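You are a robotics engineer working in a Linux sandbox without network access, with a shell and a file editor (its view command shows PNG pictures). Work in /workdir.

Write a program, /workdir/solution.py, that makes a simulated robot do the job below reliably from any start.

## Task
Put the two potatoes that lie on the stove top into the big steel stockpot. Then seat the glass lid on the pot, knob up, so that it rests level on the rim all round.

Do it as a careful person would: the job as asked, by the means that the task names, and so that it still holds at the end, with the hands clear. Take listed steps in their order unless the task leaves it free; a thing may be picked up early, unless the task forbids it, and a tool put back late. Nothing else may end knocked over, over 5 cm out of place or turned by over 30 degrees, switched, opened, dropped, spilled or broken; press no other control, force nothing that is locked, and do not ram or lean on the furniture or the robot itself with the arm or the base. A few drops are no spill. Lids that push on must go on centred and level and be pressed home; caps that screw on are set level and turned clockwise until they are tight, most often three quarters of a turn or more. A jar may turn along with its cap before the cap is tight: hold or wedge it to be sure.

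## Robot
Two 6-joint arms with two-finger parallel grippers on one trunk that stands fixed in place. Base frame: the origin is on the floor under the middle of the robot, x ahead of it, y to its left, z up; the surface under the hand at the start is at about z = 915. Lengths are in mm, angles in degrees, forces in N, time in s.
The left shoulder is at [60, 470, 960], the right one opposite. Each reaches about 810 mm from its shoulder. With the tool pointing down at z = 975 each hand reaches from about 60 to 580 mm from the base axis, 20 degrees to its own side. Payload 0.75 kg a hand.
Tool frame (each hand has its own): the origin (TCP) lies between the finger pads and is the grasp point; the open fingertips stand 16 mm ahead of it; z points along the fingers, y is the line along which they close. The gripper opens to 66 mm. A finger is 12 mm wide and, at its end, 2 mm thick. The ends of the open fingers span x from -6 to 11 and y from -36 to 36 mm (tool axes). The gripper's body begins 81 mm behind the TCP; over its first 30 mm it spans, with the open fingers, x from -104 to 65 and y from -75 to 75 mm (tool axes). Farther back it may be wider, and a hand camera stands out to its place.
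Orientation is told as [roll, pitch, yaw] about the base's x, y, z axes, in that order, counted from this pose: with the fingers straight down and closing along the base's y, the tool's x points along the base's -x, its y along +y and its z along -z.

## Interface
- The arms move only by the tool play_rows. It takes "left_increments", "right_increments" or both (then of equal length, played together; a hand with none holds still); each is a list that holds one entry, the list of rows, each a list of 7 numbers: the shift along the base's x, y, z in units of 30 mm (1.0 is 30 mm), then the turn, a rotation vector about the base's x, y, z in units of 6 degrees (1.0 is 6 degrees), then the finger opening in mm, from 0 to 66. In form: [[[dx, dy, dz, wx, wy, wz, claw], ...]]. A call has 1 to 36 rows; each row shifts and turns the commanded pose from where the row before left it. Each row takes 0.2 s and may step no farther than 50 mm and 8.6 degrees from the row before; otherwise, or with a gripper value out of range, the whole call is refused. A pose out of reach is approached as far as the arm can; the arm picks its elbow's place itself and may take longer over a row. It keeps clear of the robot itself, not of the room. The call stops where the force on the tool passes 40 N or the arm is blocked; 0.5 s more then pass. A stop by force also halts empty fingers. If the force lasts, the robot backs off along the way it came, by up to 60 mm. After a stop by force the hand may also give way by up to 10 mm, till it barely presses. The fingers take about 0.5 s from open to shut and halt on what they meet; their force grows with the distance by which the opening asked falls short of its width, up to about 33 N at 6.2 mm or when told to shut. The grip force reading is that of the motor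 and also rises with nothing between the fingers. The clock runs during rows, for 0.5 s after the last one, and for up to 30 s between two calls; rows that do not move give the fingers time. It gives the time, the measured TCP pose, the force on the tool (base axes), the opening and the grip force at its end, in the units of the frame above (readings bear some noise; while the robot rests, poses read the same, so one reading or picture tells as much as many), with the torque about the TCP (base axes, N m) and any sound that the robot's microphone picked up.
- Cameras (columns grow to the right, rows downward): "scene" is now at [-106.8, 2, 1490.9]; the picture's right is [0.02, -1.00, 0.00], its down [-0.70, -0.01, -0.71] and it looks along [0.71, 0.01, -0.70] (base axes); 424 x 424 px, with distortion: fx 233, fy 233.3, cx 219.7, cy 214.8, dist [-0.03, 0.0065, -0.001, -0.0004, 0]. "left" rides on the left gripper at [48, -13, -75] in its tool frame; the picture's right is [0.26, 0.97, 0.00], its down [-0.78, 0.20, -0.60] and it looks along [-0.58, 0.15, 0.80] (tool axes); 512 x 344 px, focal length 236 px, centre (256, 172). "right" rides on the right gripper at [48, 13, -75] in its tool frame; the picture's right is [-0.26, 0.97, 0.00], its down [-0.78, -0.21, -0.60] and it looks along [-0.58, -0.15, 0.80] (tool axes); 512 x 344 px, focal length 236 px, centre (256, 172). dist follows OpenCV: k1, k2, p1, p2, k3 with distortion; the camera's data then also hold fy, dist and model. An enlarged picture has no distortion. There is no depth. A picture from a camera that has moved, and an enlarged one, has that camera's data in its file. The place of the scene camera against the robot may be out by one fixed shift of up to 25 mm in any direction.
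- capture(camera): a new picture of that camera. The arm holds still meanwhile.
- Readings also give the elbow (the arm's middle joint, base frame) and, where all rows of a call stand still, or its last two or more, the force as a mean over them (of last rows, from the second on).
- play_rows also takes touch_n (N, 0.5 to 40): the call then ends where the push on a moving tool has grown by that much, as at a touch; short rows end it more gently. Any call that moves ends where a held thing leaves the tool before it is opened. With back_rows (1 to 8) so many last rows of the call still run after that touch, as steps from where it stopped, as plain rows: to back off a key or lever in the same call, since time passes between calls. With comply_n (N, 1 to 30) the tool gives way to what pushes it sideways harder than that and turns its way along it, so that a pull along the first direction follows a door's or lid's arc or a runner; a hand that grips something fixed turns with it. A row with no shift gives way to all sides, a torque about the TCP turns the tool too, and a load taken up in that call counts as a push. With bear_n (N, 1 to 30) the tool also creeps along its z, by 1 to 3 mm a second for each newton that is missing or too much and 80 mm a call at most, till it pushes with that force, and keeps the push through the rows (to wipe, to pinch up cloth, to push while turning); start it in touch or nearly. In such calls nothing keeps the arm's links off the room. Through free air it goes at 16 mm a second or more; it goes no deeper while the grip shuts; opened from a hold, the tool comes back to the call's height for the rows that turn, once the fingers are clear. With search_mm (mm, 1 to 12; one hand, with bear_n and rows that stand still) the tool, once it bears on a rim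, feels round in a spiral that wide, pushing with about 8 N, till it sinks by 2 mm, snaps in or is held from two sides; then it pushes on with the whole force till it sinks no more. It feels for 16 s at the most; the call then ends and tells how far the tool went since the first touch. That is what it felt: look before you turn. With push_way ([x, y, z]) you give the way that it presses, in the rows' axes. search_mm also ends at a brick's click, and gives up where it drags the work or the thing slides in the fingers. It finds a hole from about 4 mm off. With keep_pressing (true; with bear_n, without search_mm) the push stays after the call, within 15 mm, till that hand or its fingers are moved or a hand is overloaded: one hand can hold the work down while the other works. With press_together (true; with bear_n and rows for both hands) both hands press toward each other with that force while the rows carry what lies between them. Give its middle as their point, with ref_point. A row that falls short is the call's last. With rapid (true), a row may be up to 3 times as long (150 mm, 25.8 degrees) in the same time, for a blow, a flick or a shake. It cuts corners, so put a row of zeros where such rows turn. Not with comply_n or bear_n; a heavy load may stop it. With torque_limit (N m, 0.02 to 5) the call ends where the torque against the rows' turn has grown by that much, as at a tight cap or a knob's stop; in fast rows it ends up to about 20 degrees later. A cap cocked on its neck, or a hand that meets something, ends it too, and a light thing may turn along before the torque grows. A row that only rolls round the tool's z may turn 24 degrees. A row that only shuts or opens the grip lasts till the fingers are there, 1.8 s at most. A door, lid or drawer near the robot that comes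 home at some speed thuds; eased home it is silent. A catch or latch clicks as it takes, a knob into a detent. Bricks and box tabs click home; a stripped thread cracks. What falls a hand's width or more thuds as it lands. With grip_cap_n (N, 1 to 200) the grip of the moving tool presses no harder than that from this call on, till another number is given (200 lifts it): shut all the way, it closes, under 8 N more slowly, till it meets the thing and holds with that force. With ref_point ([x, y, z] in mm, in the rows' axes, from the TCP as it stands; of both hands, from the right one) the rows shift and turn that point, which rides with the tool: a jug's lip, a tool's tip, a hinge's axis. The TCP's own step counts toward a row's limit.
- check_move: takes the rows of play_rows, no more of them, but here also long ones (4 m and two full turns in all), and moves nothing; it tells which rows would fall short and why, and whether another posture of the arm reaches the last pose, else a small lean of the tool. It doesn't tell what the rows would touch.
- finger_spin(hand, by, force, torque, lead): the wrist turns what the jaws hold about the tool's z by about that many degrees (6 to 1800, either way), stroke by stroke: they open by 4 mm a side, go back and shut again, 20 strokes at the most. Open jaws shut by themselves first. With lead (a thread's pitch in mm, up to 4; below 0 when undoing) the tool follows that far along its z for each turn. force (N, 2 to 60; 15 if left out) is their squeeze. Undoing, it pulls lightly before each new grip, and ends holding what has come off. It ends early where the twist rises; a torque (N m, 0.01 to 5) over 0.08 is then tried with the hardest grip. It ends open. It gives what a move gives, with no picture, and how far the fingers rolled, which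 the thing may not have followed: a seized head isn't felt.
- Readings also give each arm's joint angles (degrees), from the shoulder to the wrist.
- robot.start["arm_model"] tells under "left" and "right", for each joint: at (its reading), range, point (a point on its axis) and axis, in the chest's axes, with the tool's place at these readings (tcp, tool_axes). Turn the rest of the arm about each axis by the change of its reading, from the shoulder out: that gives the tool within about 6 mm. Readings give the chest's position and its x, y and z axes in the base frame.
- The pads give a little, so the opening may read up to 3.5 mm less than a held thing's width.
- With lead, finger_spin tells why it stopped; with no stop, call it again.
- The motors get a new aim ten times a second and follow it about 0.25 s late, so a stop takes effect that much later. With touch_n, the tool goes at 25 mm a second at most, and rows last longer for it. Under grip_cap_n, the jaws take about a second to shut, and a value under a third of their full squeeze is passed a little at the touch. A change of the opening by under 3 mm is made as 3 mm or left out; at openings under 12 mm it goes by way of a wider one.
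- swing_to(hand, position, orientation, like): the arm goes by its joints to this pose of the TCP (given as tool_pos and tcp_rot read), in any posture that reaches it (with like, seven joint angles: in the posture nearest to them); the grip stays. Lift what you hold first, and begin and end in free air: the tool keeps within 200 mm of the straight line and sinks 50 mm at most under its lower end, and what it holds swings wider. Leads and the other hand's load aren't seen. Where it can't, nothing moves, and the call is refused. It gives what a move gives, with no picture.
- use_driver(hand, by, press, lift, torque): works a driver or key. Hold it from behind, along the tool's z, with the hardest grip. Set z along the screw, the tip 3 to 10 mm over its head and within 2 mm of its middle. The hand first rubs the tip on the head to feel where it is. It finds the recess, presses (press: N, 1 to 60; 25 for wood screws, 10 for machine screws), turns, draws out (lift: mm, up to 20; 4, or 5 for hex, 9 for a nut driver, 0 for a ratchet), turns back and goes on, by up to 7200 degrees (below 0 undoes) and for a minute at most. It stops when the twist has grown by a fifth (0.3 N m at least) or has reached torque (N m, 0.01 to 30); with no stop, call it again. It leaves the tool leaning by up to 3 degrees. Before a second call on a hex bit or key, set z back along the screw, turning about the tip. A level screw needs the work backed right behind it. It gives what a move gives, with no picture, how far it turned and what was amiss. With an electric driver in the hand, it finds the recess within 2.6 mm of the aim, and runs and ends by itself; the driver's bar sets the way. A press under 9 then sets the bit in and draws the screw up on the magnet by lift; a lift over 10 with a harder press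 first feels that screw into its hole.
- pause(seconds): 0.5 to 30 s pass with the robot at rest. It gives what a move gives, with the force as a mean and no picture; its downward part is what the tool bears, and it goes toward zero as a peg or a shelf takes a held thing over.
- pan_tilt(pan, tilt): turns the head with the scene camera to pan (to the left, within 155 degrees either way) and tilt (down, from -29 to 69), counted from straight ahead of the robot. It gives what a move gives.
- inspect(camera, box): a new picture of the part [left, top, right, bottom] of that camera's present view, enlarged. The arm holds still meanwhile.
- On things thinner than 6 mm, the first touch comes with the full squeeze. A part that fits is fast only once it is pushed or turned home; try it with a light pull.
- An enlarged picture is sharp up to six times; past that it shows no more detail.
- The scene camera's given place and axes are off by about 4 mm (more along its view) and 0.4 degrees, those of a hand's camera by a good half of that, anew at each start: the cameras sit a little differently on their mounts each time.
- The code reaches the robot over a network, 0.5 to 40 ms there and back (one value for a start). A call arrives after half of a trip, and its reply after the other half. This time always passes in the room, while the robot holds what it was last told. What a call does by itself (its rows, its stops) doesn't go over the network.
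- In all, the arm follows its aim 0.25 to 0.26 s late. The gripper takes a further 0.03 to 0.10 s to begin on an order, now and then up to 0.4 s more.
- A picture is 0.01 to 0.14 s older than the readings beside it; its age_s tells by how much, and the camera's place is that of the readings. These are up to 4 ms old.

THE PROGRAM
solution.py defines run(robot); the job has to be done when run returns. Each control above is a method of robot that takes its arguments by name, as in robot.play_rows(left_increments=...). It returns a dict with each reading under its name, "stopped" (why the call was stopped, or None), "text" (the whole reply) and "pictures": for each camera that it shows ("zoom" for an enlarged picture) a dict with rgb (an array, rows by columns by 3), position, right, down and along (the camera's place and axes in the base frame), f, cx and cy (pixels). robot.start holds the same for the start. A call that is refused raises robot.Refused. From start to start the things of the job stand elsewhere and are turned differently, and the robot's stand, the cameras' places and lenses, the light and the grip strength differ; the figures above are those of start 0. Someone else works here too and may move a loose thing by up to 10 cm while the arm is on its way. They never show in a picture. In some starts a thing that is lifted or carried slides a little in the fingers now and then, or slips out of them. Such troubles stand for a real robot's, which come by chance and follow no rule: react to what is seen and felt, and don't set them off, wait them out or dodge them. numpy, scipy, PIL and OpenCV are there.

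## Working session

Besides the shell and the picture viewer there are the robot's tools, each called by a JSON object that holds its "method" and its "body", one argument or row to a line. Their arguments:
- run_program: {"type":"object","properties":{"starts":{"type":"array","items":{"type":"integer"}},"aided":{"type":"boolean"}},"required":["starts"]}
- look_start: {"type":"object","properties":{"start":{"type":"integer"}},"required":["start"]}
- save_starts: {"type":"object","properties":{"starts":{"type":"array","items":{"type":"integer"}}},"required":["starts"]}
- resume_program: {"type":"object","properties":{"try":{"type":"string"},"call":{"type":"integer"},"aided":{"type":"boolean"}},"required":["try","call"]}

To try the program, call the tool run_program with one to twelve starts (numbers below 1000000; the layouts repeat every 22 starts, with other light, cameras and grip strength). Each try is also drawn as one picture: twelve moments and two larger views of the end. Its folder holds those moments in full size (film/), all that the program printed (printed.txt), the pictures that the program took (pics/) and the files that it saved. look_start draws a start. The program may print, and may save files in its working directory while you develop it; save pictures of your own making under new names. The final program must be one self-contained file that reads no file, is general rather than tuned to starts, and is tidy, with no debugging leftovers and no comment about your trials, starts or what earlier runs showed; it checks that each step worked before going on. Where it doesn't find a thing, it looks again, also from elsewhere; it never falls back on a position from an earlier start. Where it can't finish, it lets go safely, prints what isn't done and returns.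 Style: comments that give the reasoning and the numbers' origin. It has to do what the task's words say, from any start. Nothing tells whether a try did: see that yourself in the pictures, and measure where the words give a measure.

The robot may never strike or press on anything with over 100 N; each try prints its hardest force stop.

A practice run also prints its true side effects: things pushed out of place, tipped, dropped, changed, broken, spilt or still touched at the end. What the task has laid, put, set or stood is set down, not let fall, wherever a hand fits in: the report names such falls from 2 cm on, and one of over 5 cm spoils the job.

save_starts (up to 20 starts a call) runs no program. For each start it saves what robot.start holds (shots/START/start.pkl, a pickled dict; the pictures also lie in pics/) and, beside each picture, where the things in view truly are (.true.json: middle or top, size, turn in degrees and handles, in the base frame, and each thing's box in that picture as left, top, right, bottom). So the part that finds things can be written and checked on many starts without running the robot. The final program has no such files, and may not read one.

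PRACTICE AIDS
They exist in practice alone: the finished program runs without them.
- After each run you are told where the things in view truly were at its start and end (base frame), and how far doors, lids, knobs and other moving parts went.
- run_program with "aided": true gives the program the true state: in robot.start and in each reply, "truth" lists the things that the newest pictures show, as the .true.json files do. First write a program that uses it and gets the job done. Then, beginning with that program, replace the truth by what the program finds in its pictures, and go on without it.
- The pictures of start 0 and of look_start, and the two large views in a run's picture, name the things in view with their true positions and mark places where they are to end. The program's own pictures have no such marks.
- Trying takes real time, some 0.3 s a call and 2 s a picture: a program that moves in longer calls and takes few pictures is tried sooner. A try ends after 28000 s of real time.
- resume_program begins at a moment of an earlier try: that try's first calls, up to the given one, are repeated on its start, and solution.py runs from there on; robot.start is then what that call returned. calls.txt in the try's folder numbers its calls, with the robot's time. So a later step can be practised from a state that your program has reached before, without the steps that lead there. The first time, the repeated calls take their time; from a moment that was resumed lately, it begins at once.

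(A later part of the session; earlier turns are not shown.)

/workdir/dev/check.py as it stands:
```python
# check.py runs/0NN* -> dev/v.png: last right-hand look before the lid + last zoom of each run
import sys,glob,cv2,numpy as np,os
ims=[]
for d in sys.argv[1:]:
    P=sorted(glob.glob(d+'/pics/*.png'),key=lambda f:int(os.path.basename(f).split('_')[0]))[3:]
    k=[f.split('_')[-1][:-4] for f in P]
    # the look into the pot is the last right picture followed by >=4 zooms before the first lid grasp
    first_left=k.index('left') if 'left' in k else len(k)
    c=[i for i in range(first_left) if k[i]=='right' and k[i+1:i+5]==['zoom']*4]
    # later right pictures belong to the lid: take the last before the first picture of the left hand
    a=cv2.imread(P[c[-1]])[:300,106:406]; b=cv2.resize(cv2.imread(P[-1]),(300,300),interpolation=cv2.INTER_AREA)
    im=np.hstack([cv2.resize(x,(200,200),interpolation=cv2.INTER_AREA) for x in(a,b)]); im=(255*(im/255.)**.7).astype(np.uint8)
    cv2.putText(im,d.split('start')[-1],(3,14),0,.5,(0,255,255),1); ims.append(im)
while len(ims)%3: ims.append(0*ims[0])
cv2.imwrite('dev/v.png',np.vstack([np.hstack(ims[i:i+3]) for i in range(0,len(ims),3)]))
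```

{"method": "run_program", "body": {
  "starts": [5049,5050,5051,5052,5053,5054,5055,5056,5057,5058,5059]
}}

```text
start 5049: the program ran to its end; ended at 166 s after 153 calls; force stops 0; side effects: none; picture: runs/049_start5049/film.png
truly, at the start (base frame, mm): potato middle [545.0, -308.0, 936.0], turned 162.0 degrees; stockpot middle [500.0, -37.0, 978.0], turned 90.0 degrees; potato middle [418.0, -244.0, 939.0], turned -25.0 degrees; stockpot lid middle [480.0, 203.0, 940.0], turned 0.0 degrees; oven mitt middle [530.0, -515.0, 943.0]; vent fan button middle [587.0, -365.0, 1432.0], slid to -0.0 (shut 0.0, open 3.0); cooktop light button middle [587.0, -303.0, 1432.0], slid to -0.0 (shut 0.0, open 3.0); utensil unit top drawer middle [550.0, 529.0, 805.0], slid to 0.0 (shut 0.0, open 400.0)
truly, at the end (base frame, mm): stockpot middle [502.0, -36.0, 978.0], turned 90.0 degrees; stockpot lid middle [500.0, -35.0, 1065.0], turned -17.0 degrees; oven mitt middle [530.0, -515.0, 943.0]; vent fan button middle [587.0, -365.0, 1432.0], slid to -0.0 (shut 0.0, open 3.0); cooktop light button middle [587.0, -303.0, 1432.0], slid to -0.0 (shut 0.0, open 3.0)
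truly, parts that move: vent fan button slides from 0 (shut) to 3 (open) mm: -0 at the start, -0 to -0 on the way, -0 at the end; cooktop light button slides from 0 (shut) to 3 (open) mm: -0 at the start, -0 to -0 on the way, -0 at the end; utensil unit top drawer slides from 0 (shut) to 400 (open) mm: 0 at the start, 0 to 0 on the way, 0 at the end; microwave start button slides from 0 (shut) to 3 (open) mm: -0 at the start, -0 to -0 on the way, -0 at the end; microwave stop button slides from 0 (shut) to 3 (open) mm: -0 at the start, -0 to -0 on the way, -0 at the end; oven door turns from 0 (shut) to 88 (open) degrees: -0 at the start, -0 to -0 on the way, -0 at the end; oven knob turns from 0 (shut) to 300 (open) degrees: 0 at the start, 0 to 0 on the way, 0 at the end; back left burner knob turns from 0 (shut) to 270 (open) degrees: 0 at the start, 0 to 0 on the way, 0 at the end

start 5050: the program ran to its end; ended at 158 s after 145 calls; force stops 0; side effects: none; picture: runs/049_start5050/film.png
truly, at the start (base frame, mm): potato middle [489.0, -255.0, 936.0], turned -79.0 degrees; stockpot middle [530.0, -30.0, 978.0], turned 90.0 degrees; potato middle [344.0, -206.0, 939.0], turned -67.0 degrees; stockpot lid middle [443.0, 263.0, 940.0], turned 82.0 degrees; oven mitt middle [480.0, -465.0, 943.0]; vent fan button middle [537.0, -315.0, 1432.0], slid to -0.0 (shut 0.0, open 3.0); utensil unit top drawer middle [500.0, 579.0, 805.0], slid to 0.0 (shut 0.0, open 400.0); cooktop light button middle [537.0, -253.0, 1432.0], slid to -0.0 (shut 0.0, open 3.0); microwave stop button middle [537.0, -315.0, 1497.0], slid to -0.0 (shut 0.0, open 3.0)
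truly, at the end (base frame, mm): stockpot middle [531.0, -29.0, 978.0], turned 90.0 degrees; stockpot lid middle [529.0, -30.0, 1065.0], turned 59.0 degrees; oven mitt middle [480.0, -465.0, 943.0]; vent fan button middle [537.0, -315.0, 1432.0], slid to -0.0 (shut 0.0, open 3.0); cooktop light button middle [537.0, -253.0, 1432.0], slid to -0.0 (shut 0.0, open 3.0); microwave stop button middle [537.0, -315.0, 1497.0], slid to -0.0 (shut 0.0, open 3.0)
truly, parts that move: vent fan button slides from 0 (shut) to 3 (open) mm: -0 at the start, -0 to -0 on the way, -0 at the end; utensil unit top drawer slides from 0 (shut) to 400 (open) mm: 0 at the start, 0 to 0 on the way, 0 at the end; cooktop light button slides from 0 (shut) to 3 (open) mm: -0 at the start, -0 to -0 on the way, -0 at the end; microwave stop button slides from 0 (shut) to 3 (open) mm: -0 at the start, -0 to -0 on the way, -0 at the end; microwave start button slides from 0 (shut) to 3 (open) mm: -0 at the start, -0 to -0 on the way, -0 at the end; oven door turns from 0 (shut) to 88 (open) degrees: -0 at the start, -0 to -0 on the way, -0 at the end; oven knob turns from 0 (shut) to 300 (open) degrees: 0 at the start, 0 to 0 on the way, 0 at the end; back left burner knob turns from 0 (shut) to 270 (open) degrees: 0 at the start, 0 to 0 on the way, 0 at the end

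start 5051: the program ran to its end; ended at 166 s after 152 calls; force stops 0; side effects: none; picture: runs/049_start5051/film.png
truly, at the start (base frame, mm): potato middle [600.0, -278.0, 936.0], turned -2.0 degrees; stockpot middle [543.0, -80.0, 978.0], turned 90.0 degrees; potato middle [544.0, -363.0, 939.0], turned -3.0 degrees; stockpot lid middle [591.0, 220.0, 940.0], turned -162.0 degrees; oven mitt middle [530.0, -515.0, 943.0]; vent fan button middle [587.0, -365.0, 1432.0], slid to -0.0 (shut 0.0, open 3.0); cooktop light button middle [587.0, -303.0, 1432.0], slid to -0.0 (shut 0.0, open 3.0); utensil unit top drawer middle [550.0, 529.0, 805.0], slid to 0.0 (shut 0.0, open 400.0)
truly, at the end (base frame, mm): stockpot middle [545.0, -78.0, 978.0], turned 90.0 degrees; stockpot lid middle [544.0, -79.0, 1065.0], turned 169.0 degrees; oven mitt middle [530.0, -515.0, 943.0]; vent fan button middle [587.0, -365.0, 1432.0], slid to -0.0 (shut 0.0, open 3.0); cooktop light button middle [587.0, -303.0, 1432.0], slid to -0.0 (shut 0.0, open 3.0)
truly, parts that move: vent fan button slides from 0 (shut) to 3 (open) mm: -0 at the start, -0 to -0 on the way, -0 at the end; cooktop light button slides from 0 (shut) to 3 (open) mm: -0 at the start, -0 to -0 on the way, -0 at the end; utensil unit top drawer slides from 0 (shut) to 400 (open) mm: 0 at the start, 0 to 0 on the way, 0 at the end; front right burner knob turns from 0 (shut) to 270 (open) degrees: 0 at the start, 0 to 0 on the way, 0 at the end; back right burner knob turns from 0 (shut) to 270 (open) degrees: 0 at the start, 0 to 0 on the way, 0 at the end; oven knob turns from 0 (shut) to 300 (open) degrees: 0 at the start, 0 to 0 on the way, 0 at the end; back left burner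 knob turns from 0 (shut) to 270 (open) degrees: 0 at the start, 0 to 0 on the way, 0 at the end; microwave turntable turns from 0 (shut) to 360 (open) degrees: 0 at the start, 0 to 0 on the way, 0 at the end

start 5052: the program ran to its end; ended at 159 s after 149 calls; force stops 0; side effects: none; picture: runs/049_start5052/film.png
truly, at the start (base frame, mm): potato middle [638.0, -278.0, 936.0], turned -2.0 degrees; stockpot middle [540.0, -87.0, 978.0], turned 171.0 degrees; potato middle [462.0, -287.0, 939.0], turned 108.0 degrees; stockpot lid middle [595.0, 202.0, 940.0], turned -173.0 degrees; oven mitt middle [530.0, -515.0, 943.0]; vent fan button middle [587.0, -365.0, 1432.0], slid to -0.0 (shut 0.0, open 3.0); cooktop light button middle [587.0, -303.0, 1432.0], slid to -0.0 (shut 0.0, open 3.0); utensil unit top drawer middle [550.0, 529.0, 805.0], slid to 0.0 (shut 0.0, open 400.0)
truly, at the end (base frame, mm): stockpot middle [549.0, -86.0, 978.0], turned 170.0 degrees; stockpot lid middle [547.0, -87.0, 1065.0], turned 158.0 degrees; oven mitt middle [530.0, -515.0, 943.0]; vent fan button middle [587.0, -365.0, 1432.0], slid to -0.0 (shut 0.0, open 3.0); cooktop light button middle [587.0, -303.0, 1432.0], slid to -0.0 (shut 0.0, open 3.0)
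truly, parts that move: vent fan button slides from 0 (shut) to 3 (open) mm: -0 at the start, -0 to -0 on the way, -0 at the end; cooktop light button slides from 0 (shut) to 3 (open) mm: -0 at the start, -0 to -0 on the way, -0 at the end; utensil unit top drawer slides from 0 (shut) to 400 (open) mm: 0 at the start, 0 to 0 on the way, 0 at the end; front right burner knob turns from 0 (shut) to 270 (open) degrees: 0 at the start, 0 to 0 on the way, 0 at the end; back right burner knob turns from 0 (shut) to 270 (open) degrees: 0 at the start, 0 to 0 on the way, 0 at the end; oven knob turns from 0 (shut) to 300 (open) degrees: 0 at the start, 0 to 0 on the way, 0 at the end; back left burner knob turns from 0 (shut) to 270 (open) degrees: 0 at the start, 0 to 0 on the way, 0 at the end; microwave turntable turns from 0 (shut) to 360 (open) degrees: 0 at the start, 0 to 0 on the way, 0 at the end

start 5053: the program ran to its end; ended at 139 s after 128 calls; force stops 0; side effects: none; picture: runs/049_start5053/film.png
truly, at the start (base frame, mm): potato middle [619.0, -228.0, 936.0], turned -2.0 degrees; stockpot middle [447.0, -29.0, 978.0], turned 159.0 degrees; potato middle [423.0, -272.0, 939.0], turned 59.0 degrees; stockpot lid middle [525.0, 279.0, 940.0], turned 93.0 degrees; oven mitt middle [480.0, -465.0, 943.0]; vent fan button middle [537.0, -315.0, 1432.0], slid to -0.0 (shut 0.0, open 3.0); utensil unit top drawer middle [500.0, 579.0, 805.0], slid to 0.0 (shut 0.0, open 400.0); cooktop light button middle [537.0, -253.0, 1432.0], slid to -0.0 (shut 0.0, open 3.0); microwave stop button middle [537.0, -315.0, 1497.0], slid to -0.0 (shut 0.0, open 3.0)
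truly, at the end (base frame, mm): stockpot middle [448.0, -27.0, 978.0], turned 160.0 degrees; stockpot lid middle [448.0, -26.0, 1065.0], turned 61.0 degrees; oven mitt middle [480.0, -465.0, 943.0]; vent fan button middle [537.0, -315.0, 1432.0], slid to -0.0 (shut 0.0, open 3.0); cooktop light button middle [537.0, -253.0, 1432.0], slid to -0.0 (shut 0.0, open 3.0); microwave stop button middle [537.0, -315.0, 1497.0], slid to -0.0 (shut 0.0, open 3.0)
truly, parts that move: vent fan button slides from 0 (shut) to 3 (open) mm: -0 at the start, -0 to -0 on the way, -0 at the end; utensil unit top drawer slides from 0 (shut) to 400 (open) mm: 0 at the start, 0 to 0 on the way, 0 at the end; cooktop light button slides from 0 (shut) to 3 (open) mm: -0 at the start, -0 to -0 on the way, -0 at the end; microwave stop button slides from 0 (shut) to 3 (open) mm: -0 at the start, -0 to -0 on the way, -0 at the end; front right burner knob turns from 0 (shut) to 270 (open) degrees: 0 at the start, 0 to 0 on the way, 0 at the end; back right burner knob turns from 0 (shut) to 270 (open) degrees: 0 at the start, 0 to 0 on the way, 0 at the end; microwave start button slides from 0 (shut) to 3 (open) mm: -0 at the start, -0 to -0 on the way, -0 at the end; oven knob turns from 0 (shut) to 300 (open) degrees: 0 at the start, 0 to 0 on the way, 0 at the end

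start 5054: the program ran to its end; ended at 175 s after 165 calls; force stops 1, the hardest at 40 N; side effects: none; picture: runs/049_start5054/film.png
truly, at the start (base frame, mm): potato middle [593.0, -261.0, 936.0], turned 65.0 degrees; stockpot middle [541.0, -30.0, 978.0], turned 90.0 degrees; potato middle [382.0, -158.0, 939.0], turned -179.0 degrees; stockpot lid middle [521.0, 210.0, 940.0], turned 0.0 degrees; oven mitt middle [530.0, -465.0, 943.0]; vent fan button middle [587.0, -315.0, 1432.0], slid to -0.0 (shut 0.0, open 3.0); utensil unit top drawer middle [550.0, 579.0, 805.0], slid to 0.0 (shut 0.0, open 400.0)
truly, at the end (base frame, mm): stockpot middle [544.0, -32.0, 978.0], turned 92.0 degrees; stockpot lid middle [545.0, -32.0, 1065.0], turned -20.0 degrees; oven mitt middle [530.0, -465.0, 943.0]; vent fan button middle [587.0, -315.0, 1432.0], slid to -0.0 (shut 0.0, open 3.0)
truly, parts that move: vent fan button slides from 0 (shut) to 3 (open) mm: -0 at the start, -0 to -0 on the way, -0 at the end; utensil unit top drawer slides from 0 (shut) to 400 (open) mm: 0 at the start, 0 to 0 on the way, 0 at the end; cooktop light button slides from 0 (shut) to 3 (open) mm: -0 at the start, -0 to -0 on the way, -0 at the end; oven door turns from 0 (shut) to 88 (open) degrees: -0 at the start, -0 to -0 on the way, -0 at the end; oven knob turns from 0 (shut) to 300 (open) degrees: 0 at the start, 0 to 0 on the way, 0 at the end; back right burner knob turns from 0 (shut) to 270 (open) degrees: 0 at the start, 0 to 0 on the way, 0 at the end; back left burner knob turns from 0 (shut) to 270 (open) degrees: 0 at the start, 0 to 0 on the way, 0 at the end; front right burner knob turns from 0 (shut) to 270 (open) degrees: 0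 at the start, 0 to 0 on the way, 0 at the end

start 5055: the program ran to its end; ended at 123 s after 117 calls; force stops 0; side effects: none; picture: runs/049_start5055/film.png
truly, at the start (base frame, mm): potato middle [427.0, -257.0, 936.0], turned -118.0 degrees; stockpot middle [391.0, -10.0, 978.0], turned 176.0 degrees; potato middle [311.0, -265.0, 939.0], turned -102.0 degrees; stockpot lid middle [454.0, 243.0, 940.0], turned 3.0 degrees; oven mitt middle [480.0, -465.0, 943.0]; utensil unit top drawer middle [500.0, 579.0, 805.0], slid to 0.0 (shut 0.0, open 400.0)
truly, at the end (base frame, mm): stockpot middle [391.0, -10.0, 978.0], turned 176.0 degrees; stockpot lid middle [391.0, -9.0, 1065.0], turned -21.0 degrees; oven mitt middle [480.0, -465.0, 943.0]
truly, parts that move: utensil unit top drawer slides from 0 (shut) to 400 (open) mm: 0 at the start, 0 to 0 on the way, 0 at the end; oven knob turns from 0 (shut) to 300 (open) degrees: 0 at the start, 0 to 0 on the way, 0 at the end; back right burner knob turns from 0 (shut) to 270 (open) degrees: 0 at the start, 0 to 0 on the way, 0 at the end; oven door turns from 0 (shut) to 88 (open) degrees: -0 at the start, -0 to -0 on the way, -0 at the end; front right burner knob turns from 0 (shut) to 270 (open) degrees: 0 at the start, 0 to 0 on the way, 0 at the end; front left burner knob turns from 0 (shut) to 270 (open) degrees: 0 at the start, 0 to 0 on the way, 0 at the end; back left burner knob turns from 0 (shut) to 270 (open) degrees: 0 at the start, 0 to 0 on the way, 0 at the end; microwave door turns from 0 (shut) to 88 (open) degrees: 0 at the start, 0 to 0 on the way, 0 at the end

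start 5056: the program ran to its end; ended at 146 s after 131 calls; force stops 0; side effects: none; picture: runs/049_start5056/film.png
truly, at the start (base frame, mm): potato middle [581.0, -278.0, 936.0], turned -2.0 degrees; stockpot middle [438.0, -46.0, 978.0], turned 7.0 degrees; potato middle [399.0, -325.0, 939.0], turned -94.0 degrees; stockpot lid middle [479.0, 223.0, 940.0], turned -78.0 degrees; oven mitt middle [480.0, -515.0, 943.0]; utensil unit top drawer middle [500.0, 529.0, 805.0], slid to 0.0 (shut 0.0, open 400.0)
truly, at the end (base frame, mm): stockpot middle [438.0, -46.0, 978.0], turned 7.0 degrees; stockpot lid middle [437.0, -47.0, 1065.0], turned -101.0 degrees; oven mitt middle [480.0, -515.0, 943.0]
truly, parts that move: utensil unit top drawer slides from 0 (shut) to 400 (open) mm: 0 at the start, 0 to 0 on the way, 0 at the end; front right burner knob turns from 0 (shut) to 270 (open) degrees: 0 at the start, 0 to 0 on the way, 0 at the end; back right burner knob turns from 0 (shut) to 270 (open) degrees: 0 at the start, 0 to 0 on the way, 0 at the end; oven knob turns from 0 (shut) to 300 (open) degrees: 0 at the start, 0 to 0 on the way, 0 at the end; back left burner knob turns from 0 (shut) to 270 (open) degrees: 0 at the start, 0 to 0 on the way, 0 at the end; oven door turns from 0 (shut) to 88 (open) degrees: -0 at the start, -0 to -0 on the way, -0 at the end; microwave door turns from 0 (shut) to 88 (open) degrees: 0 at the start, 0 to 0 on the way, 0 at the end; front left burner knob turns from 0 (shut) to 270 (open) degrees: 0 at the start, 0 to 0 on the way, 0 at the end

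start 5057: the program ran to its end; ended at 170 s after 159 calls; force stops 0; side effects: none; picture: runs/049_start5057/film.png
truly, at the start (base frame, mm): potato middle [498.0, -355.0, 936.0], turned 1.0 degrees; stockpot middle [450.0, -63.0, 978.0], turned 90.0 degrees; potato middle [340.0, -328.0, 939.0], turned -61.0 degrees; stockpot lid middle [430.0, 177.0, 940.0], turned 0.0 degrees; oven mitt middle [480.0, -565.0, 943.0]; vent fan button middle [537.0, -415.0, 1432.0], slid to -0.0 (shut 0.0, open 3.0); cooktop light button middle [537.0, -353.0, 1432.0], slid to -0.0 (shut 0.0, open 3.0); utensil unit top drawer middle [500.0, 479.0, 805.0], slid to 0.0 (shut 0.0, open 400.0); sandwich bags box middle [680.0, 640.0, 985.0], turned -70.0 degrees
truly, at the end (base frame, mm): stockpot middle [449.0, -63.0, 978.0], turned 90.0 degrees; stockpot lid middle [448.0, -62.0, 1065.0], turned -17.0 degrees; oven mitt middle [480.0, -565.0, 943.0]; vent fan button middle [537.0, -415.0, 1432.0], slid to -0.0 (shut 0.0, open 3.0); cooktop light button middle [537.0, -353.0, 1432.0], slid to -0.0 (shut 0.0, open 3.0); utensil unit top drawer middle [500.0, 479.0, 805.0], slid to 0.0 (shut 0.0, open 400.0)
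truly, parts that move: vent fan button slides from 0 (shut) to 3 (open) mm: -0 at the start, -0 to -0 on the way, -0 at the end; cooktop light button slides from 0 (shut) to 3 (open) mm: -0 at the start, -0 to -0 on the way, -0 at the end; utensil unit top drawer slides from 0 (shut) to 400 (open) mm: 0 at the start, 0 to 0 on the way, 0 at the end; oven door turns from 0 (shut) to 88 (open) degrees: -0 at the start, -0 to -0 on the way, -0 at the end; oven knob turns from 0 (shut) to 300 (open) degrees: 0 at the start, 0 to 0 on the way, 0 at the end; back left burner knob turns from 0 (shut) to 270 (open) degrees: 0 at the start, 0 to 0 on the way, 0 at the end; microwave turntable turns from 0 (shut) to 360 (open) degrees: 0 at the start, 0 to 0 on the way, 0 at the end; back right burner knob turns from 0 (shut) to 270 (open) degrees: 0 at the start, 0 to 0 on the way, 0 at the end

start 5058: the program ran to its end; ended at 138 s after 131 calls; force stops 0; side effects: none; picture: runs/049_start5058/film.png
truly, at the start (base frame, mm): potato middle [547.0, -339.0, 936.0], turned 149.0 degrees; stockpot middle [367.0, -80.0, 978.0], turned 90.0 degrees; potato middle [345.0, -346.0, 939.0], turned 3.0 degrees; stockpot lid middle [393.0, 219.0, 940.0], turned 164.0 degrees; cooktop light button middle [537.0, -303.0, 1432.0], slid to -0.0 (shut 0.0, open 3.0); vent fan button middle [537.0, -365.0, 1432.0], slid to -0.0 (shut 0.0, open 3.0); microwave start button middle [537.0, -303.0, 1497.0], slid to -0.0 (shut 0.0, open 3.0); microwave stop button middle [537.0, -365.0, 1497.0], slid to -0.0 (shut 0.0, open 3.0); utensil unit top drawer middle [500.0, 529.0, 805.0], slid to 0.0 (shut 0.0, open 400.0); oven mitt middle [480.0, -515.0, 943.0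]
truly, at the end (base frame, mm): stockpot middle [366.0, -81.0, 978.0], turned 90.0 degrees; stockpot lid middle [366.0, -80.0, 1065.0], turned 142.0 degrees; oven mitt middle [480.0, -515.0, 943.0]; vent fan button middle [537.0, -365.0, 1432.0], slid to -0.0 (shut 0.0, open 3.0); cooktop light button middle [537.0, -303.0, 1432.0], slid to -0.0 (shut 0.0, open 3.0); microwave stop button middle [537.0, -365.0, 1497.0], slid to -0.0 (shut 0.0, open 3.0); microwave start button middle [537.0, -303.0, 1497.0], slid to -0.0 (shut 0.0, open 3.0); utensil unit top drawer middle [500.0, 529.0, 805.0], slid to 0.0 (shut 0.0, open 400.0)
truly, parts that move: cooktop light button slides from 0 (shut) to 3 (open) mm: -0 at the start, -0 to -0 on the way, -0 at the end; vent fan button slides from 0 (shut) to 3 (open) mm: -0 at the start, -0 to -0 on the way, -0 at the end; microwave start button slides from 0 (shut) to 3 (open) mm: -0 at the start, -0 to -0 on the way, -0 at the end; microwave stop button slides from 0 (shut) to 3 (open) mm: -0 at the start, -0 to -0 on the way, -0 at the end; utensil unit top drawer slides from 0 (shut) to 400 (open) mm: 0 at the start, 0 to 0 on the way, 0 at the end; oven knob turns from 0 (shut) to 300 (open) degrees: 0 at the start, 0 to 0 on the way, 0 at the end; back right burner knob turns from 0 (shut) to 270 (open) degrees: 0 at the start, 0 to 0 on the way, 0 at the end; oven door turns from 0 (shut) to 88 (open) degrees: -0 at the start, -0 to -0 on the way, -0 at the end

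start 5059: the program ran to its end; ended at 150 s after 136 calls; force stops 0; side effects: none; picture: runs/049_start5059/film.png
truly, at the start (base frame, mm): stockpot middle [416.0, -30.0, 978.0], turned 90.0 degrees; potato middle [464.0, -266.0, 939.0], turned 132.0 degrees; stockpot lid middle [397.0, 242.0, 940.0], turned -178.0 degrees; oven mitt middle [530.0, -465.0, 943.0]; vent fan button middle [587.0, -315.0, 1432.0], slid to -0.0 (shut 0.0, open 3.0); utensil unit top drawer middle [550.0, 579.0, 805.0], slid to 0.0 (shut 0.0, open 400.0)
truly, at the end (base frame, mm): stockpot middle [416.0, -30.0, 978.0], turned 90.0 degrees; stockpot lid middle [415.0, -30.0, 1065.0], turned 159.0 degrees; oven mitt middle [530.0, -465.0, 943.0]; vent fan button middle [587.0, -315.0, 1432.0], slid to -0.0 (shut 0.0, open 3.0)
truly, parts that move: vent fan button slides from 0 (shut) to 3 (open) mm: -0 at the start, -0 to -0 on the way, -0 at the end; utensil unit top drawer slides from 0 (shut) to 400 (open) mm: 0 at the start, 0 to 0 on the way, 0 at the end; cooktop light button slides from 0 (shut) to 3 (open) mm: -0 at the start, -0 to -0 on the way, -0 at the end; front right burner knob turns from 0 (shut) to 270 (open) degrees: 0 at the start, 0 to 0 on the way, 0 at the end; back right burner knob turns from 0 (shut) to 270 (open) degrees: 0 at the start, 0 to 0 on the way, 0 at the end; oven knob turns from 0 (shut) to 300 (open) degrees: 0 at the start, 0 to 0 on the way, 0 at the end; oven door turns from 0 (shut) to 88 (open) degrees: -0 at the start, -0 to -0 on the way, -0 at the end
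```

```bash
cd /workdir; for d in runs/049*; do echo $d "$(cat $d/printed.txt)"; done; python dev/check.py runs/049*
```

```text
runs/049_start5049 
runs/049_start5050 
runs/049_start5051 
runs/049_start5052 
runs/049_start5053 
runs/049_start5054 
runs/049_start5055 
runs/049_start5056 
runs/049_start5057 
runs/049_start5058 
runs/049_start5059 
```

View /workdir/dev/v.png

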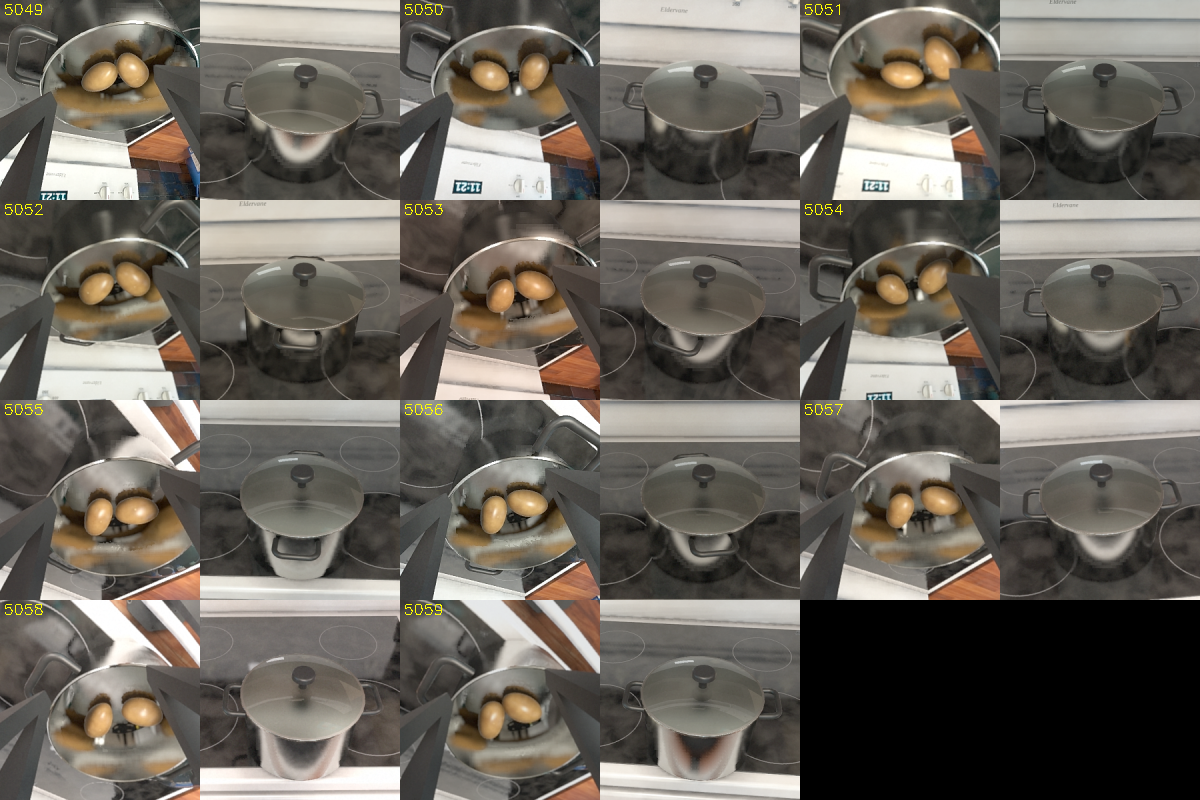

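{"method": "run_program", "body": {
  "starts": [5060,5061,5062,5063,5064,5065,5066,5067,5068,5069,5070]
}}

```text
start 5060: the program ran to its end; ended at 157 s after 154 calls; force stops 0; side effects: none; picture: runs/050_start5060/film.png
truly, at the start (base frame, mm): potato middle [519.0, -300.0, 936.0], turned 57.0 degrees; stockpot middle [441.0, -47.0, 978.0], turned 4.0 degrees; potato middle [379.0, -229.0, 939.0], turned -151.0 degrees; stockpot lid middle [482.0, 217.0, 940.0], turned 108.0 degrees; oven mitt middle [480.0, -515.0, 943.0]; vent fan button middle [537.0, -365.0, 1432.0], slid to -0.0 (shut 0.0, open 3.0); cooktop light button middle [537.0, -303.0, 1432.0], slid to -0.0 (shut 0.0, open 3.0); utensil unit top drawer middle [500.0, 529.0, 805.0], slid to 0.0 (shut 0.0, open 400.0); microwave stop button middle [537.0, -365.0, 1497.0], slid to -0.0 (shut 0.0, open 3.0); microwave start button middle [537.0, -303.0, 1497.0], slid to -0.0 (shut 0.0, open 3.0)
truly, at the end (base frame, mm): stockpot middle [441.0, -47.0, 978.0], turned 4.0 degrees; stockpot lid middle [440.0, -46.0, 1065.0], turned 85.0 degrees; oven mitt middle [480.0, -515.0, 943.0]; vent fan button middle [537.0, -365.0, 1432.0], slid to -0.0 (shut 0.0, open 3.0); cooktop light button middle [537.0, -303.0, 1432.0], slid to -0.0 (shut 0.0, open 3.0); microwave stop button middle [537.0, -365.0, 1497.0], slid to -0.0 (shut 0.0, open 3.0); microwave start button middle [537.0, -303.0, 1497.0], slid to -0.0 (shut 0.0, open 3.0)
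truly, parts that move: vent fan button slides from 0 (shut) to 3 (open) mm: -0 at the start, -0 to -0 on the way, -0 at the end; cooktop light button slides from 0 (shut) to 3 (open) mm: -0 at the start, -0 to -0 on the way, -0 at the end; utensil unit top drawer slides from 0 (shut) to 400 (open) mm: 0 at the start, 0 to 0 on the way, 0 at the end; microwave stop button slides from 0 (shut) to 3 (open) mm: -0 at the start, -0 to -0 on the way, -0 at the end; microwave start button slides from 0 (shut) to 3 (open) mm: -0 at the start, -0 to -0 on the way, -0 at the end; oven door turns from 0 (shut) to 88 (open) degrees: -0 at the start, -0 to -0 on the way, -0 at the end; oven knob turns from 0 (shut) to 300 (open) degrees: 0 at the start, 0 to 0 on the way, 0 at the end; back right burner knob turns from 0 (shut) to 270 (open) degrees: 0 at the start, 0 to 0 on the way, 0 at the end

start 5061: the program ran to its end; ended at 204 s after 192 calls; force stops 0; side effects: none; picture: runs/050_start5061/film.png
truly, at the start (base frame, mm): potato middle [590.0, -261.0, 936.0], turned -98.0 degrees; stockpot middle [593.0, -43.0, 978.0], turned -1.0 degrees; potato middle [377.0, -157.0, 939.0], turned -151.0 degrees; stockpot lid middle [458.0, 262.0, 940.0], turned 153.0 degrees; oven mitt middle [530.0, -465.0, 943.0]; vent fan button middle [587.0, -315.0, 1432.0], slid to -0.0 (shut 0.0, open 3.0); utensil unit top drawer middle [550.0, 579.0, 805.0], slid to 0.0 (shut 0.0, open 400.0)
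truly, at the end (base frame, mm): stockpot middle [593.0, -43.0, 978.0], turned -1.0 degrees; stockpot lid middle [592.0, -42.0, 1065.0], turned 135.0 degrees; oven mitt middle [530.0, -465.0, 943.0]; vent fan button middle [587.0, -315.0, 1432.0], slid to -0.0 (shut 0.0, open 3.0)
truly, parts that move: vent fan button slides from 0 (shut) to 3 (open) mm: -0 at the start, -0 to -0 on the way, -0 at the end; utensil unit top drawer slides from 0 (shut) to 400 (open) mm: 0 at the start, 0 to 0 on the way, 0 at the end; cooktop light button slides from 0 (shut) to 3 (open) mm: -0 at the start, -0 to -0 on the way, -0 at the end; oven door turns from 0 (shut) to 88 (open) degrees: -0 at the start, -0 to -0 on the way, -0 at the end; oven knob turns from 0 (shut) to 300 (open) degrees: 0 at the start, 0 to 0 on the way, 0 at the end; back right burner knob turns from 0 (shut) to 270 (open) degrees: 0 at the start, 0 to 0 on the way, 0 at the end; front right burner knob turns from 0 (shut) to 270 (open) degrees: 0 at the start, 0 to 0 on the way, 0 at the end; back left burner knob turns from 0 (shut) to 270 (open) degrees: 0 at the start, 0 to 0 on the way, 0 at the end

start 5062: the program ran to its end; ended at 164 s after 157 calls; force stops 0; side effects: none; picture: runs/050_start5062/film.png
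truly, at the start (base frame, mm): potato middle [542.0, -282.0, 936.0], turned 178.0 degrees; stockpot middle [461.0, -81.0, 978.0], turned 173.0 degrees; potato middle [337.0, -306.0, 939.0], turned 9.0 degrees; stockpot lid middle [518.0, 221.0, 940.0], turned -66.0 degrees; oven mitt middle [480.0, -515.0, 943.0]; utensil unit top drawer middle [500.0, 529.0, 805.0], slid to 0.0 (shut 0.0, open 400.0)
truly, at the end (base frame, mm): stockpot middle [461.0, -81.0, 978.0], turned 173.0 degrees; stockpot lid middle [459.0, -82.0, 1065.0], turned -96.0 degrees; oven mitt middle [480.0, -515.0, 943.0]
truly, parts that move: utensil unit top drawer slides from 0 (shut) to 400 (open) mm: 0 at the start, 0 to 0 on the way, 0 at the end; oven door turns from 0 (shut) to 88 (open) degrees: -0 at the start, -0 to -0 on the way, -0 at the end; oven knob turns from 0 (shut) to 300 (open) degrees: 0 at the start, 0 to 0 on the way, 0 at the end; back right burner knob turns from 0 (shut) to 270 (open) degrees: 0 at the start, 0 to 0 on the way, 0 at the end; front right burner knob turns from 0 (shut) to 270 (open) degrees: 0 at the start, 0 to 0 on the way, 0 at the end; back left burner knob turns from 0 (shut) to 270 (open) degrees: 0 at the start, 0 to 0 on the way, 0 at the end; microwave door turns from 0 (shut) to 88 (open) degrees: 0 at the start, 0 to 0 on the way, 0 at the end; front left burner knob turns from 0 (shut) to 270 (open) degrees: 0 at the start, 0 to 0 on the way, 0 at the end

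start 5063: the program ran to its end; ended at 177 s after 177 calls; force stops 2, the hardest at 40 N; side effects: none; picture: runs/050_start5063/film.png
truly, at the start (base frame, mm): potato middle [412.0, -304.0, 936.0], turned -103.0 degrees; stockpot middle [594.0, -50.0, 978.0], turned 176.0 degrees; potato middle [305.0, -229.0, 939.0], turned -120.0 degrees; stockpot lid middle [524.0, 208.0, 940.0], turned -172.0 degrees; oven mitt middle [480.0, -515.0, 943.0]; vent fan button middle [537.0, -365.0, 1432.0], slid to -0.0 (shut 0.0, open 3.0); cooktop light button middle [537.0, -303.0, 1432.0], slid to -0.0 (shut 0.0, open 3.0); utensil unit top drawer middle [500.0, 529.0, 805.0], slid to 0.0 (shut 0.0, open 400.0); microwave stop button middle [537.0, -365.0, 1497.0], slid to -0.0 (shut 0.0, open 3.0); microwave start button middle [537.0, -303.0, 1497.0], slid to -0.0 (shut 0.0, open 3.0)
truly, at the end (base frame, mm): stockpot middle [594.0, -50.0, 978.0], turned 176.0 degrees; stockpot lid middle [596.0, -51.0, 1065.0], turned 169.0 degrees; oven mitt middle [480.0, -515.0, 943.0]; vent fan button middle [537.0, -365.0, 1432.0], slid to -0.0 (shut 0.0, open 3.0); cooktop light button middle [537.0, -303.0, 1432.0], slid to -0.0 (shut 0.0, open 3.0); microwave stop button middle [537.0, -365.0, 1497.0], slid to -0.0 (shut 0.0, open 3.0); microwave start button middle [537.0, -303.0, 1497.0], slid to -0.0 (shut 0.0, open 3.0); utensil unit top drawer middle [500.0, 529.0, 805.0], slid to 0.0 (shut 0.0, open 400.0)
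truly, parts that move: vent fan button slides from 0 (shut) to 3 (open) mm: -0 at the start, -0 to -0 on the way, -0 at the end; cooktop light button slides from 0 (shut) to 3 (open) mm: -0 at the start, -0 to -0 on the way, -0 at the end; utensil unit top drawer slides from 0 (shut) to 400 (open) mm: 0 at the start, 0 to 0 on the way, 0 at the end; microwave stop button slides from 0 (shut) to 3 (open) mm: -0 at the start, -0 to -0 on the way, -0 at the end; microwave start button slides from 0 (shut) to 3 (open) mm: -0 at the start, -0 to -0 on the way, -0 at the end; oven door turns from 0 (shut) to 88 (open) degrees: -0 at the start, -0 to -0 on the way, -0 at the end; oven knob turns from 0 (shut) to 300 (open) degrees: 0 at the start, 0 to 0 on the way, 0 at the end; back right burner knob turns from 0 (shut) to 270 (open) degrees: 0 at the start, 0 to 0 on the way, 0 at the end

start 5064: the program ran to its end; ended at 160 s after 147 calls; force stops 0; side effects: none; picture: runs/050_start5064/film.png
truly, at the start (base frame, mm): potato middle [538.0, -393.0, 936.0], turned -122.0 degrees; stockpot middle [371.0, -130.0, 978.0], turned 90.0 degrees; potato middle [336.0, -381.0, 939.0], turned 81.0 degrees; stockpot lid middle [422.0, 167.0, 940.0], turned -166.0 degrees; cooktop light button middle [537.0, -353.0, 1432.0], slid to -0.0 (shut 0.0, open 3.0); vent fan button middle [537.0, -415.0, 1432.0], slid to -0.0 (shut 0.0, open 3.0); microwave start button middle [537.0, -353.0, 1497.0], slid to -0.0 (shut 0.0, open 3.0); microwave stop button middle [537.0, -415.0, 1497.0], slid to -0.0 (shut 0.0, open 3.0); utensil unit top drawer middle [500.0, 479.0, 805.0], slid to 0.0 (shut 0.0, open 400.0); oven mitt middle [480.0, -565.0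, 943.0]; microwave timer dial middle [530.0, -384.0, 1577.0], turned to 0.0 degrees (shut 0.0, open 240.0)
truly, at the end (base frame, mm): stockpot middle [371.0, -130.0, 978.0], turned 90.0 degrees; stockpot lid middle [370.0, -129.0, 1065.0], turned 165.0 degrees; oven mitt middle [480.0, -565.0, 943.0]; vent fan button middle [537.0, -415.0, 1432.0], slid to -0.0 (shut 0.0, open 3.0); cooktop light button middle [537.0, -353.0, 1432.0], slid to -0.0 (shut 0.0, open 3.0); microwave stop button middle [537.0, -415.0, 1497.0], slid to -0.0 (shut 0.0, open 3.0); microwave start button middle [537.0, -353.0, 1497.0], slid to -0.0 (shut 0.0, open 3.0); utensil unit top drawer middle [500.0, 479.0, 805.0], slid to 0.0 (shut 0.0, open 400.0)
truly, parts that move: cooktop light button slides from 0 (shut) to 3 (open) mm: -0 at the start, -0 to -0 on the way, -0 at the end; vent fan button slides from 0 (shut) to 3 (open) mm: -0 at the start, -0 to -0 on the way, -0 at the end; microwave start button slides from 0 (shut) to 3 (open) mm: -0 at the start, -0 to -0 on the way, -0 at the end; microwave stop button slides from 0 (shut) to 3 (open) mm: -0 at the start, -0 to -0 on the way, -0 at the end; utensil unit top drawer slides from 0 (shut) to 400 (open) mm: 0 at the start, 0 to 0 on the way, 0 at the end; microwave timer dial turns from 0 (shut) to 240 (open) degrees: 0 at the start, 0 to 0 on the way, 0 at the end; oven knob turns from 0 (shut) to 300 (open) degrees: 0 at the start, 0 to 0 on the way, 0 at the end; oven door turns from 0 (shut) to 88 (open) degrees: -0 at the start, -0 to -0 on the way, -0 at the end

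start 5065: the program ran to its end; ended at 177 s after 160 calls; force stops 4, the hardest at 40 N; side effects: none; picture: runs/050_start5065/film.png
truly, at the start (base frame, mm): potato middle [485.0, -324.0, 936.0], turned -88.0 degrees; stockpot middle [491.0, -122.0, 978.0], turned 1.0 degrees; potato middle [331.0, -353.0, 939.0], turned 116.0 degrees; stockpot lid middle [400.0, 210.0, 940.0], turned 76.0 degrees; cooktop light button middle [537.0, -303.0, 1432.0], slid to -0.0 (shut 0.0, open 3.0); vent fan button middle [537.0, -365.0, 1432.0], slid to -0.0 (shut 0.0, open 3.0); microwave start button middle [537.0, -303.0, 1497.0], slid to -0.0 (shut 0.0, open 3.0); microwave stop button middle [537.0, -365.0, 1497.0], slid to -0.0 (shut 0.0, open 3.0); utensil unit top drawer middle [500.0, 529.0, 805.0], slid to 0.0 (shut 0.0, open 400.0)
truly, at the end (base frame, mm): stockpot middle [490.0, -122.0, 978.0], turned 1.0 degrees; stockpot lid middle [489.0, -123.0, 1065.0], turned 55.0 degrees; oven mitt middle [480.0, -515.0, 943.0]; vent fan button middle [537.0, -365.0, 1432.0], slid to -0.0 (shut 0.0, open 3.0); cooktop light button middle [537.0, -303.0, 1432.0], slid to -0.0 (shut 0.0, open 3.0); microwave stop button middle [537.0, -365.0, 1497.0], slid to -0.0 (shut 0.0, open 3.0); microwave start button middle [537.0, -303.0, 1497.0], slid to -0.0 (shut 0.0, open 3.0)
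truly, parts that move: cooktop light button slides from 0 (shut) to 3 (open) mm: -0 at the start, -0 to -0 on the way, -0 at the end; vent fan button slides from 0 (shut) to 3 (open) mm: -0 at the start, -0 to -0 on the way, -0 at the end; microwave start button slides from 0 (shut) to 3 (open) mm: -0 at the start, -0 to -0 on the way, -0 at the end; microwave stop button slides from 0 (shut) to 3 (open) mm: -0 at the start, -0 to -0 on the way, -0 at the end; utensil unit top drawer slides from 0 (shut) to 400 (open) mm: 0 at the start, 0 to 0 on the way, 0 at the end; oven knob turns from 0 (shut) to 300 (open) degrees: 0 at the start, 0 to 0 on the way, 0 at the end; back right burner knob turns from 0 (shut) to 270 (open) degrees: 0 at the start, 0 to 0 on the way, 0 at the end; front right burner knob turns from 0 (shut) to 270 (open) degrees: 0 at the start, 0 to 0 on the way, 0 at the end

start 5066: the program ran to its end; ended at 180 s after 161 calls; force stops 1, the hardest at 40 N; side effects: none; picture: runs/050_start5066/film.png
truly, at the start (base frame, mm): potato middle [660.0, -302.0, 936.0], turned 47.0 degrees; stockpot middle [569.0, -30.0, 978.0], turned 90.0 degrees; potato middle [485.0, -268.0, 939.0], turned 150.0 degrees; stockpot lid middle [570.0, 266.0, 940.0], turned 104.0 degrees; oven mitt middle [630.0, -465.0, 943.0]
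truly, at the end (base frame, mm): stockpot middle [574.0, -30.0, 978.0], turned 90.0 degrees; stockpot lid middle [572.0, -30.0, 1065.0], turned 75.0 degrees; oven mitt middle [630.0, -465.0, 943.0]
truly, parts that move: vent fan button slides from 0 (shut) to 3 (open) mm: -0 at the start, -0 to -0 on the way, -0 at the end; cooktop light button slides from 0 (shut) to 3 (open) mm: -0 at the start, -0 to -0 on the way, -0 at the end; microwave stop button slides from 0 (shut) to 3 (open) mm: -0 at the start, -0 to -0 on the way, -0 at the end; microwave start button slides from 0 (shut) to 3 (open) mm: -0 at the start, -0 to -0 on the way, -0 at the end; oven knob turns from 0 (shut) to 300 (open) degrees: 0 at the start, 0 to 0 on the way, 0 at the end; back right burner knob turns from 0 (shut) to 270 (open) degrees: 0 at the start, 0 to 0 on the way, 0 at the end; back left burner knob turns from 0 (shut) to 270 (open) degrees: 0 at the start, 0 to 0 on the way, 0 at the end; front right burner knob turns from 0 (shut) to 270 (open) degrees: 0 at the start, 0 to 0 on the way, 0 at the end

start 5067: the program ran to its end; ended at 171 s after 163 calls; force stops 0; side effects: none; picture: runs/050_start5067/film.png
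truly, at the start (base frame, mm): potato middle [534.0, -281.0, 936.0], turned 48.0 degrees; stockpot middle [501.0, -54.0, 978.0], turned 171.0 degrees; potato middle [413.0, -285.0, 939.0], turned 164.0 degrees; stockpot lid middle [517.0, 267.0, 940.0], turned 52.0 degrees; oven mitt middle [530.0, -465.0, 943.0]; vent fan button middle [587.0, -315.0, 1432.0], slid to -0.0 (shut 0.0, open 3.0); utensil unit top drawer middle [550.0, 579.0, 805.0], slid to 0.0 (shut 0.0, open 400.0)
truly, at the end (base frame, mm): stockpot middle [504.0, -51.0, 978.0], turned 170.0 degrees; stockpot lid middle [504.0, -51.0, 1065.0], turned 23.0 degrees; oven mitt middle [530.0, -465.0, 943.0]; vent fan button middle [587.0, -315.0, 1432.0], slid to -0.0 (shut 0.0, open 3.0); cooktop light button middle [587.0, -253.0, 1432.0], slid to -0.0 (shut 0.0, open 3.0)
truly, parts that move: vent fan button slides from 0 (shut) to 3 (open) mm: -0 at the start, -0 to -0 on the way, -0 at the end; utensil unit top drawer slides from 0 (shut) to 400 (open) mm: 0 at the start, 0 to 0 on the way, 0 at the end; cooktop light button slides from 0 (shut) to 3 (open) mm: -0 at the start, -0 to -0 on the way, -0 at the end; microwave start button slides from 0 (shut) to 3 (open) mm: -0 at the start, -0 to -0 on the way, -0 at the end; microwave stop button slides from 0 (shut) to 3 (open) mm: -0 at the start, -0 to -0 on the way, -0 at the end; oven knob turns from 0 (shut) to 300 (open) degrees: 0 at the start, 0 to 0 on the way, 0 at the end; back right burner knob turns from 0 (shut) to 270 (open) degrees: 0 at the start, 0 to 0 on the way, 0 at the end; back left burner knob turns from 0 (shut) to 270 (open) degrees: 0 at the start, 0 to 0 on the way, 0 at the end

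start 5068: the program ran to its end; ended at 172 s after 165 calls; force stops 0; side effects: none; picture: runs/050_start5068/film.png
truly, at the start (base frame, mm): potato middle [568.0, -278.0, 936.0], turned -2.0 degrees; stockpot middle [539.0, -76.0, 978.0], turned -8.0 degrees; potato middle [393.0, -347.0, 939.0], turned -11.0 degrees; stockpot lid middle [509.0, 197.0, 940.0], turned -177.0 degrees; oven mitt middle [480.0, -515.0, 943.0]; vent fan button middle [537.0, -365.0, 1432.0], slid to -0.0 (shut 0.0, open 3.0); cooktop light button middle [537.0, -303.0, 1432.0], slid to -0.0 (shut 0.0, open 3.0); utensil unit top drawer middle [500.0, 529.0, 805.0], slid to 0.0 (shut 0.0, open 400.0); microwave stop button middle [537.0, -365.0, 1497.0], slid to -0.0 (shut 0.0, open 3.0); microwave start button middle [537.0, -303.0, 1497.0], slid to -0.0 (shut 0.0, open 3.0)
truly, at the end (base frame, mm): stockpot middle [539.0, -76.0, 978.0], turned -8.0 degrees; stockpot lid middle [539.0, -76.0, 1065.0], turned 157.0 degrees; oven mitt middle [480.0, -515.0, 943.0]; vent fan button middle [537.0, -365.0, 1432.0], slid to -0.0 (shut 0.0, open 3.0); cooktop light button middle [537.0, -303.0, 1432.0], slid to -0.0 (shut 0.0, open 3.0); microwave stop button middle [537.0, -365.0, 1497.0], slid to -0.0 (shut 0.0, open 3.0); microwave start button middle [537.0, -303.0, 1497.0], slid to -0.0 (shut 0.0, open 3.0)
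truly, parts that move: vent fan button slides from 0 (shut) to 3 (open) mm: -0 at the start, -0 to -0 on the way, -0 at the end; cooktop light button slides from 0 (shut) to 3 (open) mm: -0 at the start, -0 to -0 on the way, -0 at the end; utensil unit top drawer slides from 0 (shut) to 400 (open) mm: 0 at the start, 0 to 0 on the way, 0 at the end; microwave stop button slides from 0 (shut) to 3 (open) mm: -0 at the start, -0 to -0 on the way, -0 at the end; microwave start button slides from 0 (shut) to 3 (open) mm: -0 at the start, -0 to -0 on the way, -0 at the end; front right burner knob turns from 0 (shut) to 270 (open) degrees: 0 at the start, 0 to 0 on the way, 0 at the end; back right burner knob turns from 0 (shut) to 270 (open) degrees: 0 at the start, 0 to 0 on the way, 0 at the end; oven knob turns from 0 (shut) to 300 (open) degrees: 0 at the start, 0 to 0 on the way, 0 at the end

start 5069: the program ran to its end; ended at 173 s after 151 calls; force stops 0; side effects: none; picture: runs/050_start5069/film.png
truly, at the start (base frame, mm): potato middle [477.0, -351.0, 936.0], turned 114.0 degrees; stockpot middle [465.0, -73.0, 978.0], turned -179.0 degrees; potato middle [328.0, -283.0, 939.0], turned -166.0 degrees; stockpot lid middle [412.0, 224.0, 940.0], turned 171.0 degrees; cooktop light button middle [537.0, -303.0, 1432.0], slid to -0.0 (shut 0.0, open 3.0); vent fan button middle [537.0, -365.0, 1432.0], slid to -0.0 (shut 0.0, open 3.0); microwave start button middle [537.0, -303.0, 1497.0], slid to -0.0 (shut 0.0, open 3.0); microwave stop button middle [537.0, -365.0, 1497.0], slid to -0.0 (shut 0.0, open 3.0); utensil unit top drawer middle [500.0, 529.0, 805.0], slid to 0.0 (shut 0.0, open 400.0); microwave timer dial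 middle [530.0, -334.0, 1577.0], turned to 0.0 degrees (shut 0.0, open 240.0)
truly, at the end (base frame, mm): stockpot middle [466.0, -73.0, 978.0], turned -179.0 degrees; stockpot lid middle [466.0, -73.0, 1065.0], turned 149.0 degrees; oven mitt middle [480.0, -515.0, 943.0]; vent fan button middle [537.0, -365.0, 1432.0], slid to -0.0 (shut 0.0, open 3.0); cooktop light button middle [537.0, -303.0, 1432.0], slid to -0.0 (shut 0.0, open 3.0); microwave stop button middle [537.0, -365.0, 1497.0], slid to -0.0 (shut 0.0, open 3.0); utensil unit top drawer middle [500.0, 529.0, 805.0], slid to 0.0 (shut 0.0, open 400.0)
truly, parts that move: cooktop light button slides from 0 (shut) to 3 (open) mm: -0 at the start, -0 to -0 on the way, -0 at the end; vent fan button slides from 0 (shut) to 3 (open) mm: -0 at the start, -0 to -0 on the way, -0 at the end; microwave start button slides from 0 (shut) to 3 (open) mm: -0 at the start, -0 to -0 on the way, -0 at the end; microwave stop button slides from 0 (shut) to 3 (open) mm: -0 at the start, -0 to -0 on the way, -0 at the end; utensil unit top drawer slides from 0 (shut) to 400 (open) mm: 0 at the start, 0 to 0 on the way, 0 at the end; microwave timer dial turns from 0 (shut) to 240 (open) degrees: 0 at the start, 0 to 0 on the way, 0 at the end; oven door turns from 0 (shut) to 88 (open) degrees: -0 at the start, -0 to -0 on the way, -0 at the end; oven knob turns from 0 (shut) to 300 (open) degrees: 0 at the start, 0 to 0 on the way, 0 at the end

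start 5070: the program ran to its end; ended at 167 s after 154 calls; force stops 0; side effects: none; picture: runs/050_start5070/film.png
truly, at the start (base frame, mm): potato middle [617.0, -269.0, 936.0], turned 39.0 degrees; stockpot middle [536.0, -45.0, 978.0], turned -173.0 degrees; potato middle [501.0, -295.0, 939.0], turned 83.0 degrees; stockpot lid middle [627.0, 261.0, 940.0], turned 89.0 degrees; oven mitt middle [630.0, -465.0, 943.0]
truly, at the end (base frame, mm): stockpot middle [536.0, -45.0, 978.0], turned -173.0 degrees; stockpot lid middle [536.0, -46.0, 1065.0], turned 57.0 degrees; oven mitt middle [630.0, -465.0, 943.0]
truly, parts that move: vent fan button slides from 0 (shut) to 3 (open) mm: -0 at the start, -0 to -0 on the way, -0 at the end; cooktop light button slides from 0 (shut) to 3 (open) mm: -0 at the start, -0 to -0 on the way, -0 at the end; microwave stop button slides from 0 (shut) to 3 (open) mm: -0 at the start, -0 to -0 on the way, -0 at the end; microwave start button slides from 0 (shut) to 3 (open) mm: -0 at the start, -0 to -0 on the way, -0 at the end; oven knob turns from 0 (shut) to 300 (open) degrees: 0 at the start, 0 to 0 on the way, 0 at the end; back right burner knob turns from 0 (shut) to 270 (open) degrees: 0 at the start, 0 to 0 on the way, 0 at the end; oven door turns from 0 (shut) to 88 (open) degrees: -0 at the start, -0 to -0 on the way, -0 at the end; front right burner knob turns from 0 (shut) to 270 (open) degrees: 0 at the start, 0 to 0 on the way, 0 at the end
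```

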